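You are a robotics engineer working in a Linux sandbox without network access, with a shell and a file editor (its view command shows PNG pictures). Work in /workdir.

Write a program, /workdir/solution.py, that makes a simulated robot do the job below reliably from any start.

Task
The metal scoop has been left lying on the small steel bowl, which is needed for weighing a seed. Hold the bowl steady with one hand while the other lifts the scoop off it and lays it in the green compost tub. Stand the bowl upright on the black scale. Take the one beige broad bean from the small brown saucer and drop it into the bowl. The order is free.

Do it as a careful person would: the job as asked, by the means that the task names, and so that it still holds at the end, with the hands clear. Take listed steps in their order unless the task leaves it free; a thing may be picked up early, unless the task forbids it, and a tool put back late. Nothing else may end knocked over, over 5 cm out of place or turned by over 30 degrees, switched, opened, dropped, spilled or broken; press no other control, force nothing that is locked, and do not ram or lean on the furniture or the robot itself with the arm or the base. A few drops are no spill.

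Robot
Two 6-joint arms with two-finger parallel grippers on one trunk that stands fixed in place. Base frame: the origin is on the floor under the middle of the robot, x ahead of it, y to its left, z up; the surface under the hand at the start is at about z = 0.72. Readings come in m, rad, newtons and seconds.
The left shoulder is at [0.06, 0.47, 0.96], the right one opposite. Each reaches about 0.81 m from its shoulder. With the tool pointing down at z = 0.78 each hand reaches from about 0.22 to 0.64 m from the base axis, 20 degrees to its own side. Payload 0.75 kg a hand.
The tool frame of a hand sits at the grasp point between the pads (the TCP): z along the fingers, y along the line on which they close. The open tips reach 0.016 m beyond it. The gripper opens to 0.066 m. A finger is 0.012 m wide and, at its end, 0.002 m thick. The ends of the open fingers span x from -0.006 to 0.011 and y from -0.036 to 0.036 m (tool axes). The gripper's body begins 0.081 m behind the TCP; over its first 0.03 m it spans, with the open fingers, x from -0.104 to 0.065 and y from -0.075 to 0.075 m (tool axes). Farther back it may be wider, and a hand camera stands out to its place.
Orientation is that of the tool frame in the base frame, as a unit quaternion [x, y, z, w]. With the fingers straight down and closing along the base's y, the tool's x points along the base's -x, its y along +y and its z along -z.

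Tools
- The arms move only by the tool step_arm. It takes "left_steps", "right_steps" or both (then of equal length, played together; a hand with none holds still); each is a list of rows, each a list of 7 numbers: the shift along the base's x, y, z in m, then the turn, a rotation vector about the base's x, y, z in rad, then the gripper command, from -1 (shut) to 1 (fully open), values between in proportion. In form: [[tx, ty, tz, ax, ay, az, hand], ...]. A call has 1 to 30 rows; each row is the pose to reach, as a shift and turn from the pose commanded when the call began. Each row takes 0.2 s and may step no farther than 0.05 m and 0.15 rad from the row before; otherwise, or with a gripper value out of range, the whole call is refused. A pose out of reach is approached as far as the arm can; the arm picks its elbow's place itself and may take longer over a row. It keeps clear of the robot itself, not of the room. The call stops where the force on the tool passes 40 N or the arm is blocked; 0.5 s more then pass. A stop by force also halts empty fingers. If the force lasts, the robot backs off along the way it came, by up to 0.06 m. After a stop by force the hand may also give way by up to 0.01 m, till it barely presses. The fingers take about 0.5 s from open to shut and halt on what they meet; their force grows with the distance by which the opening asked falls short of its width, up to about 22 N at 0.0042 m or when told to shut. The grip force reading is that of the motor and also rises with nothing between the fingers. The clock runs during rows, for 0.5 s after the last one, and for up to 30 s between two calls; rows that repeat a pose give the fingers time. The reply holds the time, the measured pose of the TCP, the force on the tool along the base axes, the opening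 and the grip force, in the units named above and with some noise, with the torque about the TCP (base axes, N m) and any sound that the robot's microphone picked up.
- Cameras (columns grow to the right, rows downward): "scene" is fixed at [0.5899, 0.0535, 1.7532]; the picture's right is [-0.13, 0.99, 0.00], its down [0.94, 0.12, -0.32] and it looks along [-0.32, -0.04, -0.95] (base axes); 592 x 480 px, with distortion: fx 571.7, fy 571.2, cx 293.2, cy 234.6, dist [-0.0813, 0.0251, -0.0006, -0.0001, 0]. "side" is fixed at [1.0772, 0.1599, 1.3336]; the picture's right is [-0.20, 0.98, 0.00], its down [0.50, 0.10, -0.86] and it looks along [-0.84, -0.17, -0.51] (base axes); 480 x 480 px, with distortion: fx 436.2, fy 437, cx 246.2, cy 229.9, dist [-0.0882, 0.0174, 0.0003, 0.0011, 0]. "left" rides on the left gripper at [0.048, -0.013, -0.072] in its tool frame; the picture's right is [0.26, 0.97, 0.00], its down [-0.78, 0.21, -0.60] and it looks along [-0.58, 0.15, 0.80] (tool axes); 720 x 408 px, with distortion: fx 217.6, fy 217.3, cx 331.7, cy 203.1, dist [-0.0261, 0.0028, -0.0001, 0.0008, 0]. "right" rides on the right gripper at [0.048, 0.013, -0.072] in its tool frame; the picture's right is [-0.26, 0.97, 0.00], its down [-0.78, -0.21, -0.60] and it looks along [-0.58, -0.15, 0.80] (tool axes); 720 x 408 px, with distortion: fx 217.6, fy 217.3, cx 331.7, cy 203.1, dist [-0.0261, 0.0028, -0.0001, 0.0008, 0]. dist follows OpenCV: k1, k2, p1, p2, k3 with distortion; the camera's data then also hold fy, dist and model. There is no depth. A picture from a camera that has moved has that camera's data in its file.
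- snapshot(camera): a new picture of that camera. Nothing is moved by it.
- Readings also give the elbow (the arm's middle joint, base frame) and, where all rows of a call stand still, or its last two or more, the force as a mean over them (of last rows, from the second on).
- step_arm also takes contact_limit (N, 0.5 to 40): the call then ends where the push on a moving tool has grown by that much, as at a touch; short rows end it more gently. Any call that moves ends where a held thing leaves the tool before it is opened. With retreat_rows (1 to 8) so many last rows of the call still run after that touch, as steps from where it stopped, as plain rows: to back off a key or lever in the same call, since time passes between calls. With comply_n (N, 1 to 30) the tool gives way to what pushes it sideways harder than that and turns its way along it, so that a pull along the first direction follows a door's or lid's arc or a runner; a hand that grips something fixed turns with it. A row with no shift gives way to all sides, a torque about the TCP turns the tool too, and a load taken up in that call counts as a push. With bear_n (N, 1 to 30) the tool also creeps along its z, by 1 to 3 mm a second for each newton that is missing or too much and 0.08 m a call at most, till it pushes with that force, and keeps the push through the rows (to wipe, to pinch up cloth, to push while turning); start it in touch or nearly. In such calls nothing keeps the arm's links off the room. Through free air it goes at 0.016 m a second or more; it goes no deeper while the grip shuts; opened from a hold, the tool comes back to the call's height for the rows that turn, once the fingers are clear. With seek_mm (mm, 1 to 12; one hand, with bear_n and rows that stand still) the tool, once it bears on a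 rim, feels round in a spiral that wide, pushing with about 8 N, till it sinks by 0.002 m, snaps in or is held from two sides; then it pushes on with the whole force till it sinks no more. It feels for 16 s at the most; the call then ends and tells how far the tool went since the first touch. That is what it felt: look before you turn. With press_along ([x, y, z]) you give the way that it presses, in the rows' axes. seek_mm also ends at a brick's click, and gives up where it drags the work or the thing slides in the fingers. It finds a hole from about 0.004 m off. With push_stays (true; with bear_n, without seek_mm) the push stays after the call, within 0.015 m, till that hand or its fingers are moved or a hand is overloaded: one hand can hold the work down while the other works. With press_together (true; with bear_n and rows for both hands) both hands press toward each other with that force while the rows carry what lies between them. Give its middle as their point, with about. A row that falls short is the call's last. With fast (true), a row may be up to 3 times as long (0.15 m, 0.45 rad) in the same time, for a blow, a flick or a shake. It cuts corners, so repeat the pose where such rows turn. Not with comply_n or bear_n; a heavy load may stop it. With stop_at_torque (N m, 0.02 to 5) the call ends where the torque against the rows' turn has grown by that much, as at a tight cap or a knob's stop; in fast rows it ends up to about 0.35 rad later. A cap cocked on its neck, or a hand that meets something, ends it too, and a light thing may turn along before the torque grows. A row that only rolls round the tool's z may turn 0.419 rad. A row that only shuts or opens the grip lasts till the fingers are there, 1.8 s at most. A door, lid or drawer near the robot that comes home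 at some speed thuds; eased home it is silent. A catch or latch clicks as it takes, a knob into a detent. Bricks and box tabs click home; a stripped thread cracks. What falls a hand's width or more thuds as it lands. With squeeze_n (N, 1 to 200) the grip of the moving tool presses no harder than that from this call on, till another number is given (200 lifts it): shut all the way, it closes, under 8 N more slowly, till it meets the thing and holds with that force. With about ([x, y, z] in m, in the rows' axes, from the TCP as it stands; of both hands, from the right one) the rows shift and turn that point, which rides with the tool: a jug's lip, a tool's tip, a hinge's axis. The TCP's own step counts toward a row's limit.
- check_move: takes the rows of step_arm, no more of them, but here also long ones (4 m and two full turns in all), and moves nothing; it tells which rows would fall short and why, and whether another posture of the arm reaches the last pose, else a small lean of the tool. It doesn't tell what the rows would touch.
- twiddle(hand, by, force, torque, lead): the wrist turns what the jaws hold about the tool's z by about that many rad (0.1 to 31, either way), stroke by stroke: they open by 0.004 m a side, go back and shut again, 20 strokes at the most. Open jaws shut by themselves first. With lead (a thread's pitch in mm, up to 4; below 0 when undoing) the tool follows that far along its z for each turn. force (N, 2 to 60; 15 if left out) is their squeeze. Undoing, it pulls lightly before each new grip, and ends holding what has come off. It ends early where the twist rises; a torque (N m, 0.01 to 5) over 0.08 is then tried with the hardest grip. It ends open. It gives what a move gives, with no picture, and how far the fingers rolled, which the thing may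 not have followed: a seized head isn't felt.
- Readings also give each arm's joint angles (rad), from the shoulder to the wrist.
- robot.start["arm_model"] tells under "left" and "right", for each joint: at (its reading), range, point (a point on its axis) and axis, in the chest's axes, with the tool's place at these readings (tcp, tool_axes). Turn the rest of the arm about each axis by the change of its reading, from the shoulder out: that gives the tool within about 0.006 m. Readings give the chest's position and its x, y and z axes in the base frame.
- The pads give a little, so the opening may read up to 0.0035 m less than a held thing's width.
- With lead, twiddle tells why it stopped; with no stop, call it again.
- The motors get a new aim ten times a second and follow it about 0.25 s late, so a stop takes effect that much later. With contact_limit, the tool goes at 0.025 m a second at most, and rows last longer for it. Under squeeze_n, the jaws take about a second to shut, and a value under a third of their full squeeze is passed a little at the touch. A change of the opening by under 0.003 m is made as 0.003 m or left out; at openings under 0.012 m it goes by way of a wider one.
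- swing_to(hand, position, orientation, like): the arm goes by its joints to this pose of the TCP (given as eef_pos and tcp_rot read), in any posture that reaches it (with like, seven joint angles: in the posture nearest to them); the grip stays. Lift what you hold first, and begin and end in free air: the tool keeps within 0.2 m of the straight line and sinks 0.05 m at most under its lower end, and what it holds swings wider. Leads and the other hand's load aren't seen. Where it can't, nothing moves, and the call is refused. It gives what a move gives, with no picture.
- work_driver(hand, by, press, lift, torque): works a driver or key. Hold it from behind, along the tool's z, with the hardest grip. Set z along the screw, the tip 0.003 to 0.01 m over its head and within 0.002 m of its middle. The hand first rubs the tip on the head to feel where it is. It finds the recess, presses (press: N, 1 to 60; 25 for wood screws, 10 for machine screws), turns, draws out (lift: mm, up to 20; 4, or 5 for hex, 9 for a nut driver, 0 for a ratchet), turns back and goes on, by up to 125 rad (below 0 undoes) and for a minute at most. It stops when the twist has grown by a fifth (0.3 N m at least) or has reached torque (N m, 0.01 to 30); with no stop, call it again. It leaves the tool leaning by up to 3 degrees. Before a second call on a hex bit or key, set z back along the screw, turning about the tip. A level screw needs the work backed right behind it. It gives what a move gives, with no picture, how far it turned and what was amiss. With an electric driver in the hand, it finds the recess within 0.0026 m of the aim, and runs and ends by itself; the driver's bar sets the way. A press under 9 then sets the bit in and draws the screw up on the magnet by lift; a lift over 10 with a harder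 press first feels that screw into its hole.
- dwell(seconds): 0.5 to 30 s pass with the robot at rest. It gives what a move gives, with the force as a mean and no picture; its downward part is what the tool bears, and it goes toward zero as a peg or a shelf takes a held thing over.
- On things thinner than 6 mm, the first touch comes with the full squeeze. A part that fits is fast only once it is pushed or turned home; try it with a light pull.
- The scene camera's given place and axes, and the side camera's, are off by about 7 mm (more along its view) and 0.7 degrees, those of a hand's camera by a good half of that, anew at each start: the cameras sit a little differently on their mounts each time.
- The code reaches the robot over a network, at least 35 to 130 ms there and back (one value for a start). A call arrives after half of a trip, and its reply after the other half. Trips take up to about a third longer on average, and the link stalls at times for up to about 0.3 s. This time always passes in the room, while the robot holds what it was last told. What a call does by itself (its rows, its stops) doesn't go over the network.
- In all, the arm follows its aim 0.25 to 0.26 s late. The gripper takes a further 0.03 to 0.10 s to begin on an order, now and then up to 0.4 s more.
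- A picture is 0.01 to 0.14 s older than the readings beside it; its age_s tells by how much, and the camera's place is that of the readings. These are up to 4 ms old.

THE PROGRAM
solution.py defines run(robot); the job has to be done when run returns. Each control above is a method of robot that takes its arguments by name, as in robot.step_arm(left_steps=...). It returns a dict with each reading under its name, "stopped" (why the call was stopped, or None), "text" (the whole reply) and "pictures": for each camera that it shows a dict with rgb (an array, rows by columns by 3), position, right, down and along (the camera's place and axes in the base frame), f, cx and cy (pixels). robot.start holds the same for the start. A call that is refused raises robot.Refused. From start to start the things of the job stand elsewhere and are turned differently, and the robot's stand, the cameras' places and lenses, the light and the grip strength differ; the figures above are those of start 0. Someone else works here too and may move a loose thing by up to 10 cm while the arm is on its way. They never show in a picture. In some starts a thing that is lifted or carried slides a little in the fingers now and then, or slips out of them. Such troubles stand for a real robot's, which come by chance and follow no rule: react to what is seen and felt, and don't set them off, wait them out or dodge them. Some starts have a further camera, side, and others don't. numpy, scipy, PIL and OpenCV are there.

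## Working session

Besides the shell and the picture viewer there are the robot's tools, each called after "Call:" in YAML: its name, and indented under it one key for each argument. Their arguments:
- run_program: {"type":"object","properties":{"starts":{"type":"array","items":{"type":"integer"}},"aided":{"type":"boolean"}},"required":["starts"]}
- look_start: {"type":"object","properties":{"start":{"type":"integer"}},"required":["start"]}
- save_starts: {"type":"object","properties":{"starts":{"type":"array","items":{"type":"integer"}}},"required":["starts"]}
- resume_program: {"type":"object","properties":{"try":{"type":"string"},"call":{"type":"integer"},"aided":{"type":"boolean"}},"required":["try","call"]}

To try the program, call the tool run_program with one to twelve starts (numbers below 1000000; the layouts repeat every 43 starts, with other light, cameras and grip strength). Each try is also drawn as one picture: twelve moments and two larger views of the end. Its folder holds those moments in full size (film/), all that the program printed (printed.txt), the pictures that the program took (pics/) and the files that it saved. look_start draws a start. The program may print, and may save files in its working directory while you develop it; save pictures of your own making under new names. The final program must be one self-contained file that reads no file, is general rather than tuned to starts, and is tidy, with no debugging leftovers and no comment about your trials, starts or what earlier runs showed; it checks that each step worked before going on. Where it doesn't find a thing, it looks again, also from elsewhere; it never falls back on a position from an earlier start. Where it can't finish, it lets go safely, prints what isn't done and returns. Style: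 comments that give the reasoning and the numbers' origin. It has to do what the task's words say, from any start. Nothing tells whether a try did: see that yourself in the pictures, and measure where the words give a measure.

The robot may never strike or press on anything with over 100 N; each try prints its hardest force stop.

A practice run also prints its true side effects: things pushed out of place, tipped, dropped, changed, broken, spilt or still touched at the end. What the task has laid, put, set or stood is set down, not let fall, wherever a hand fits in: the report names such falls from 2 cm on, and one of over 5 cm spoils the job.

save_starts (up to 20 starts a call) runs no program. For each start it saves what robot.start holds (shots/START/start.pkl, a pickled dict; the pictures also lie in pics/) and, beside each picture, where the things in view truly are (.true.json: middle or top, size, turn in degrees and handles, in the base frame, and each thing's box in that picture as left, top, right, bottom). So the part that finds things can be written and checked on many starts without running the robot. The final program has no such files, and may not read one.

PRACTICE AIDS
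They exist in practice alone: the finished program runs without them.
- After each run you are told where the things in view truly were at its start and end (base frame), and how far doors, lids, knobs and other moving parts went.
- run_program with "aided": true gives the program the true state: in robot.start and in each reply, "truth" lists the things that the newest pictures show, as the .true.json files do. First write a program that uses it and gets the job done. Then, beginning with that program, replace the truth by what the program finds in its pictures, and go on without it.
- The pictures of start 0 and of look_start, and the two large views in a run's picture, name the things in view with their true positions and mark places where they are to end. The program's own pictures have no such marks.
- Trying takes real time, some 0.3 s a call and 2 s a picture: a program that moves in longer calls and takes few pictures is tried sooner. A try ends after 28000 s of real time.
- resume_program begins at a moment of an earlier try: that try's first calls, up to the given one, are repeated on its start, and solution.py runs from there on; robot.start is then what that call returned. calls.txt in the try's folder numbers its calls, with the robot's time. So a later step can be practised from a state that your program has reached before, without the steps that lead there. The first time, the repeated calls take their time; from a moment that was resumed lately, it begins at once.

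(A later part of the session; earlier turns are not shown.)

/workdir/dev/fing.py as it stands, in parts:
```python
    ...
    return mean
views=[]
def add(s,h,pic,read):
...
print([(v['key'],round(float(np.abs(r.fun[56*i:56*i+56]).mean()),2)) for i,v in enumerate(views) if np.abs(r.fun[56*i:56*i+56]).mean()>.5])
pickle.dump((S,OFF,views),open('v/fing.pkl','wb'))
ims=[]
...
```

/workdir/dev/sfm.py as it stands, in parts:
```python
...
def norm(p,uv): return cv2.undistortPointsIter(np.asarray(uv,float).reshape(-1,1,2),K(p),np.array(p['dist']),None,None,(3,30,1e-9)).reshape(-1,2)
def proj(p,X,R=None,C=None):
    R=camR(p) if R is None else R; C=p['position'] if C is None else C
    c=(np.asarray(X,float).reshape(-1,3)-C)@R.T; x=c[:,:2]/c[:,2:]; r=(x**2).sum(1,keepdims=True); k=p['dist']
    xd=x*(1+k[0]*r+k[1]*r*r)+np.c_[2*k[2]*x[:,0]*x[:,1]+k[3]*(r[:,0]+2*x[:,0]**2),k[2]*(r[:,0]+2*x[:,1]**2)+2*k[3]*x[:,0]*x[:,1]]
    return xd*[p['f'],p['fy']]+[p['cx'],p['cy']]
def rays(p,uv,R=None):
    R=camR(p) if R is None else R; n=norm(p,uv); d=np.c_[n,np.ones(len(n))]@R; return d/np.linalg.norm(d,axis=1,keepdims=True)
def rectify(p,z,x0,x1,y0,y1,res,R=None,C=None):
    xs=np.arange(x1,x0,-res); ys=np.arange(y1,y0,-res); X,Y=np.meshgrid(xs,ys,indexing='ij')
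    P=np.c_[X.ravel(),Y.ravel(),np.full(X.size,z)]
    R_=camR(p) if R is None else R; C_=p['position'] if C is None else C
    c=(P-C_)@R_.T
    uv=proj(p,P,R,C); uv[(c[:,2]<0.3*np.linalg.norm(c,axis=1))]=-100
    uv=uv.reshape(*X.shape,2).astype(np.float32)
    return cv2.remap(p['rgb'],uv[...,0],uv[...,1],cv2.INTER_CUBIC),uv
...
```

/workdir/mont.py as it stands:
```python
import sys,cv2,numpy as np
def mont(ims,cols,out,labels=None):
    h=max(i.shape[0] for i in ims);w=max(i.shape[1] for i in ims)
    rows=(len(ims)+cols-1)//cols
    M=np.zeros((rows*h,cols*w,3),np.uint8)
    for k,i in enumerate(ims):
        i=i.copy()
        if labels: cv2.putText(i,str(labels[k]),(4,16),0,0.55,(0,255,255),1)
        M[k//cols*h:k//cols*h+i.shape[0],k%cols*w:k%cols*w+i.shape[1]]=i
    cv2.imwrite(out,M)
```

View /workdir/v/a.png

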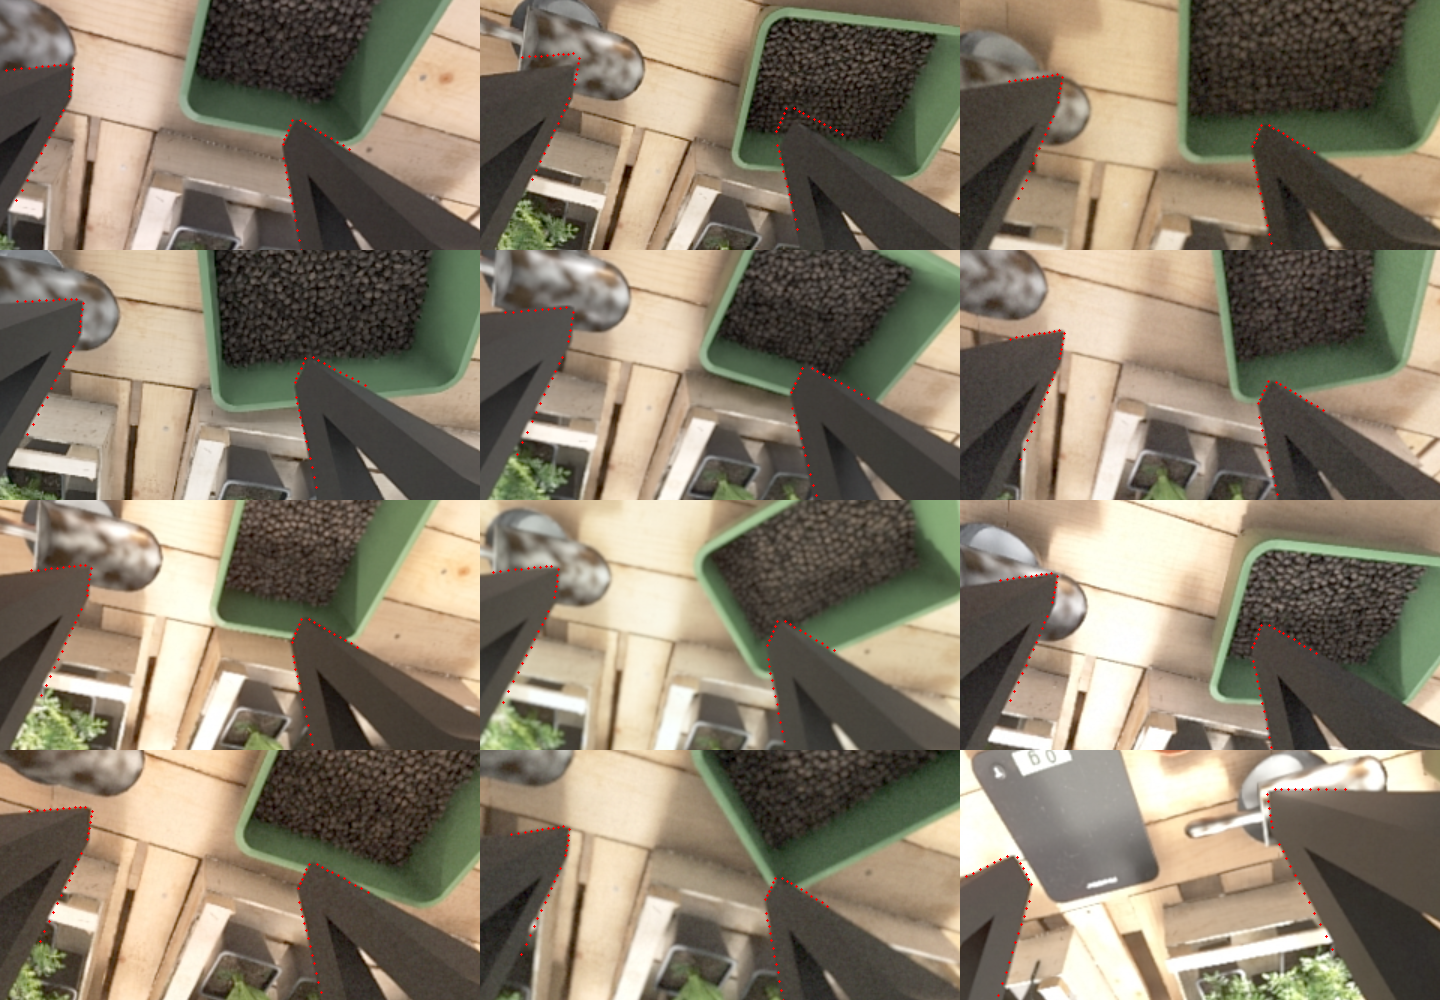

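```bash
cd /workdir && cat > dev/fing2.py <<'E'
exec(open('dev/fing.py').read().split('views=[]')[0])
S0,OFF,views=pickle.load(open('v/fing.pkl','rb'))
keys=sorted(OFF)
def samp(g,uv): uv=uv.astype(np.float32); return cv2.remap(g,uv[...,0],uv[...,1],cv2.INTER_LINEAR,borderMode=cv2.BORDER_REPLICATE)
def pts(S,gap):
    A=[];B=[]
    for sg in(1,-1):
        P=np.c_[S.reshape(4,2),[-0.004,0.016,0.016,-0.024]]; P[:,1]=(P[:,1]+gap/2)*sg
        for i,n in((0,10),(1,6),(2,12)):
            t=np.linspace(.12,.88,n)[:,None]; A.append(P[i]+(P[i+1]-P[i])*t); B.append(np.tile((P[i+1]-P[i])*sg*0.01,(n,1)))
    return np.vstack(A),np.vstack(B)
def pn(v,S,o):
    A,B=pts(S,v['gap']); R=v['R']@Rot.from_rotvec(o[3:]).as_matrix()
    a=proj(v['pic'],A-o[:3],R,v['C']); t=proj(v['pic'],A+B-o[:3],R,v['C'])-a
    t/=np.linalg.norm(t,axis=-1,keepdims=True); return a,np.stack([-t[...,1],t[...,0]],-1)
xa,xb,ta,ox,oy,lx=S0
S=np.array([xa+ox,ta+oy,xa,ta,xb,0,xb+lx,0]); OFF={k:np.r_[OFF[k],0,0,0] for k in keys}
for rg in(5,3,2,2):
    obs=[]
    for v in views:
        a,n=pn(v,S,OFF[v['key']]); d=np.arange(-rg,rg+.1,.1)
        lin=cv2.GaussianBlur(np.exp(v['g']),(0,0),.8)
        uv=a[:,None]+n[:,None]*d[None,:,None]
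        gr=samp(lin,uv+n[:,None]*.75)-samp(lin,uv-n[:,None]*.75); i=gr.argmax(1)
        obs.append((uv[np.arange(len(i)),i],n,(gr.max(1)>15)*1.))
    def res(x):
        r=[]
        for v,(m,n,w) in zip(views,obs):
            j=keys.index(v['key']); a,_=pn(v,x[:8]/1000,x[8+6*j:14+6*j]/1000); r.append(((a-m)*n).sum(1)*w)
        return np.r_[np.concatenate(r),(x[8:].reshape(-1,6)/[4,4,6,7,7,7]*.7).ravel()]
    x0=np.r_[S,np.concatenate([OFF[k] for k in keys])]*1000
    sp=lil_matrix((56*len(views)+6*len(keys),len(x0)))
    for i,v in enumerate(views):
        j=keys.index(v['key']); sp[56*i:56*i+56,:8]=1; sp[56*i:56*i+56,8+6*j:14+6*j]=1
    for j in range(6*len(keys)): sp[56*len(views)+j,8+j]=1
    r=least_squares(res,x0,jac_sparsity=sp,loss='soft_l1',f_scale=.6,max_nfev=25)
    S=r.x[:8]/1000; OFF={k:r.x[8+6*j:14+6*j]/1000 for j,k in enumerate(keys)}
    O=r.x[8:].reshape(-1,6); print(S*1000,'med',np.median(np.abs(r.fun[:56*len(views)])),'\n L',O[::2].mean(0),O[::2].std(0),'\n R',O[1::2].mean(0),O[1::2].std(0))
print(np.round(O[:,:3].reshape(-1,6)).astype(int).tolist())
for h in('left','right'):
    print(h,np.median([r.fun[56*i:56*i+56] for i,v in enumerate(views) if v['key'][1]==h],0).round(1))
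pickle.dump((S,OFF,views),open('v/fing2.pkl','wb'))
E
time python dev/fing2.py
```

```text
[ 12.46   9.61   8.6    0.18  -1.68   0.07 -14.44   3.15] med 0.15655869916063836 
 L [ 0.57  0.82 -1.49  1.75 -0.98  1.68] [3.87 2.48 6.55 9.9  2.91 5.7 ] 
 R [-0.88  1.64  0.87  2.05  0.5  -3.98] [3.63 2.29 4.65 5.76 3.76 4.96]
[ 12.23  10.29   8.57   0.21  -1.75   0.08 -15.41   3.66] med 0.15187957326069942 
 L [ 0.59  0.77 -1.47  2.59 -0.82  1.28] [ 3.93  2.48  6.65 10.74  2.55  6.62] 
 R [-0.89  1.63  0.9   1.76  0.23 -3.05] [3.64 2.21 4.67 7.2  4.05 4.59]
[ 12.17  10.42   8.61   0.19  -1.72   0.06 -15.48   3.7 ] med 0.1452554805741471 
 L [ 0.58  0.75 -1.44  2.97 -0.95  1.03] [ 3.91  2.49  6.7  10.36  2.65  6.72] 
 R [-0.87  1.61  0.96  1.76  0.35 -2.78] [3.59 2.24 4.63 6.69 4.03 4.25]
[ 12.18  10.35   8.6    0.2   -1.72   0.06 -15.53   3.73] med 0.14504912298829734 
 L [ 0.58  0.8  -1.46  2.5  -0.93  0.61] [3.89 2.54 6.54 8.96 2.54 7.45] 
 R [-0.87  1.62  0.99  1.55  0.49 -2.73] [3.59 2.24 4.58 6.05 4.21 4.28]
[[1, 4, 2, 3, 2, 1], [-2, -1, 1, 0, 3, -2], [-4, 6, 1, 2, 2, 2], [-1, -2, -5, -1, -2, 6], [2, 0, -2, -3, 1, 6], [2, 4, 0, 3, 0, -1], [5, -2, -4, 2, 5, -2], [1, -3, -8, 3, -1, 4], [-5, 5, 11, -4, 5, -11], [-4, 2, 1, 4, 6, 0], [1, 0, -2, 4, -1, -1], [3, 4, 1, 0, 0, 1], [-4, -1, 6, -4, 3, 3], [6, -4, -4, -5, -1, 1], [-2, -3, 1, 2, -1, -2], [5, -4, -1, -2, 1, 3], [3, 1, 0, -1, 0, 1], [0, 3, 3, -4, -1, 1], [1, 0, -1, -11, 2, 12], [10, 2, -20, 0, -2, 7], [1, 0, -3, -1, 4, 0], [1, 3, 2, 2, 4, 2], [-3, 2, -1, 2, 2, -1], [-5, 2, 2, 0, 0, 8], [4, -1, -2, 1, 1, 1], [-5, 0, 6, 0, 3, -2], [0, 3, -5, 0, 4, -6], [-2, 0, 1, -7, 1, 6], [3, 2, 0, -5, 3, 2], [-6, -1, 3, -6, 5, -1], [5, 1, -2, 4, 0, -10], [7, 1, -26, -5, 4, 3]]
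left [ 0.   0.   0.   0.   0.   0.   0.   0.   0.   0.   0.   0.   0.   0.   0.   0.   0.   0.   0.   0.   0.   0.   0.   0.   0.   0.   0.   0.   0.   0.1  0.   0.   0.   0.   0.   0.  -0.   0.   0.
  0.   0.   0.   0.   0.   0.  -0.   0.   0.   0.   0.  -0.   0.   0.   0.   0.   0. ]
right [ 0.   0.   0.   0.   0.  -0.  -0.  -0.1  0.   0.   0.   0.   0.   0.   0.   0.  -0.  -0.   0.  -0.1  0.  -0.  -0.   0.   0.  -0.   0.   0.   0.   0.   0.  -0.   0.   0.   0.   0.1  0.1  0.2 -0.
 -0.   0.   0.   0.   0.   0.1  0.   0.   0.   0.  -0.  -0.   0.   0.   0.   0.   0. ]
real	0m38.083s
user	0m37.798s
sys	0m0.480s
```

```bash
cd /workdir && cat > dev/fing3.py <<'E'
exec(open('dev/fing.py').read().split('views=[]')[0])
from sfm import rays
S,OFF,views=pickle.load(open('v/fing2.pkl','rb'))
v=[v for v in views[64:] if v['key']==(1,'left')][0]; o=OFF[v['key']]
R=v['R']@Rot.from_rotvec(o[3:]).as_matrix(); C=v['C']+o[:3]
def ray(z): return rays(v['pic'],[[z[0]/2-.25,z[1]/2+130-.25]],R)[0]
def inner(z,sg):
    d=ray(z); t=(.033+.092*(.016-C[2])-sg*C[1])/(sg*d[1]+.092*d[2]); P=C+t*d; P[1]=sg*P[1]-.033; return P*1000
for z in [(820,95),(802,128),(885,520),(920,555),(1030,258),(1120,275),(1190,300),(1235,350),(1245,390),(1222,455),(1310,555)]: print(z,inner(z,1))
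for z in [(523,20),(520,68),(285,500),(320,105),(210,85),(100,110),(30,220),(25,305)]: print(z,inner(z,-1))
def outer(z,P):
    d=ray(z); t=np.linalg.lstsq(d[[0,2],None],(P/1000-C)[[0,2]],rcond=None)[0][0]; Q=C+t*d; Q[1]-=.033; return Q*1000
print(outer((1395,410),inner((1245,390),1)),outer((1365,465),inner((1222,455),1)),outer((1290,290),inner((1170,290),1)))
E
python dev/fing3.py
```

```text
(820, 95) [ 8.56  0.17 14.13]
(802, 128) [-0.73  0.18 14.09]
(885, 520) [-24.47   6.43 -53.9 ]
(920, 555) [-20.01   6.87 -58.64]
(1030, 258) [ 18.85   5.09 -39.28]
(1120, 275) [ 24.46   5.68 -45.74]
(1190, 300) [ 26.99   6.09 -50.2 ]
(1235, 350) [ 26.36   6.48 -54.39]
(1245, 390) [ 24.61   6.69 -56.72]
(1222, 455) [ 19.67   6.95 -59.59]
(1310, 555) [ 19.39   7.5  -65.57]
(523, 20) [ 8.61  0.12 14.67]
(520, 68) [-2.82  0.07 15.28]
(285, 500) [-23.62   6.72 -57.02]
(320, 105) [ 19.77   5.06 -38.95]
(210, 85) [ 26.24   5.81 -47.15]
(100, 110) [ 27.78   6.34 -52.87]
(30, 220) [ 24.12   6.76 -57.51]
(25, 305) [ 20.03   6.96 -59.64]
[ 24.67  24.95 -56.63] [ 19.82  24.6  -59.26] [ 28.28  21.2  -47.53]
```

```bash
cd /workdir
python - <<'E'
import pickle,sys,cv2,numpy as np
sys.path.insert(0,'.'); sys.path.insert(0,'dev')
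from mont import mont
from sfm import *
ims=[];lab=[]
for s in [1,4,11,12,18,20,25,27,28,29]:
    L=pickle.load(open(f'runs/006_start{s}/log.pkl','rb'))
    p=[l for l in L if l['cam']=='scene'][0]['pic']
    im,_=rectify(p,0.74,0.14,0.62,-0.48,0.55,0.0015); ims.append(im[...,::-1]); lab.append(s)
mont(ims,2,'v/a.png',lab)
E
```

```text
(no output)
```

View /workdir/v/a.png

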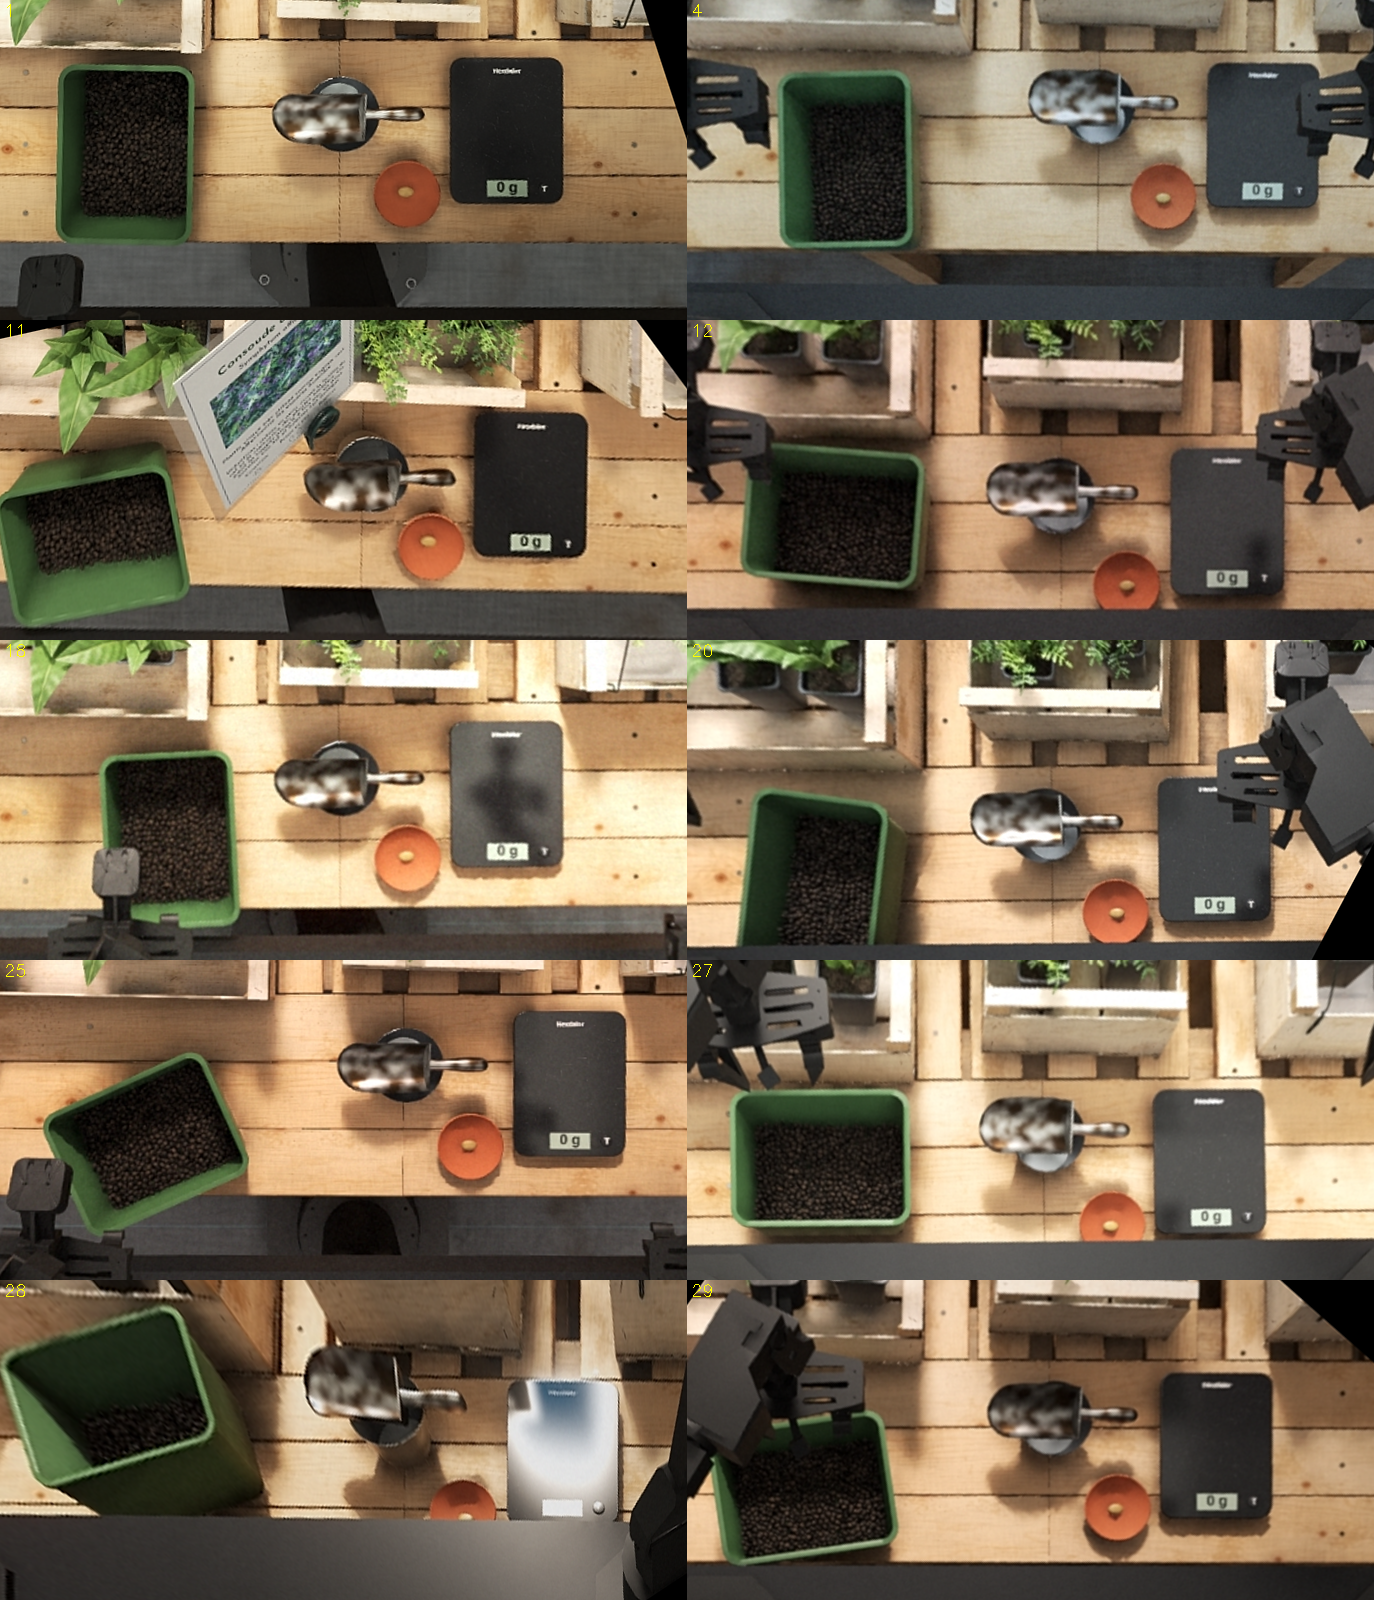

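```bash
cd /workdir && cat > dev/cls.py <<'E'
import pickle,sys,cv2,numpy as np,glob
sys.path.insert(0,'.'); sys.path.insert(0,'dev')
from mont import mont
def ramp(v,a,b): return np.clip((v-a)/(b-a),0,1)
def maps(rgb):
    rgb=cv2.GaussianBlur(rgb.astype(np.float32),(0,0),0.7)
    r,g,b=np.log(rgb+15).transpose(2,0,1)
    blue,rg=b-r,g-r
    wood=(rgb[...,0]>90)&(rgb[...,0]<245)&(blue<-0.2)&(rg<-0.03)&(rg>0.6*blue)
    wb,wg=np.median(blue[wood]),np.median(rg[wood])
    blue=blue-wb; rg=rg-wg
    glare=ramp(rgb[...,0],238,252)*ramp(rgb[...,0]-rgb[...,2],3,15)
    green=ramp(rg-0.45*blue,0.08,0.18)*(1-glare)
    red=ramp(-rg,0.15,0.35)*ramp(0.45*blue-rg,0.08,0.2)
    grey=np.maximum(ramp(blue,0.08,0.3),0)*(1-green)*(1-glare)
    return np.dstack([grey,green,red]),(round(wb,2),round(wg,2))
if __name__=='__main__':
  ims=[];lab=[]
  for s,tag,cam in [(4,'park','scene'),(18,'park','scene'),(28,'park','scene'),(18,'park','right'),(11,'scoop0.06','left'),(18,'bowl0.07','right'),(4,'bowl0.07','right'),(18,'bean7','right'),(25,'scoop0.13','left'),(20,'tub','left')]:
    L=pickle.load(open(f'runs/006_start{s}/log.pkl','rb'))
    p=[l for l in L if l['cam']==cam and l['tag']==tag][0]['pic']
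    m,w=maps(p['rgb']); a=np.hstack([p['rgb'][...,::-1],(m*255).astype(np.uint8)])
    if cam=='scene': a=a[72:]
    ims.append(cv2.resize(a,None,fx=.55,fy=.55,interpolation=cv2.INTER_AREA)); lab.append(f'{s} {w[0]:.2f} {w[1]:.2f}')
  mont(ims,2,'v/a.png',lab)
E
python dev/cls.py
```

```text
(no output)
```

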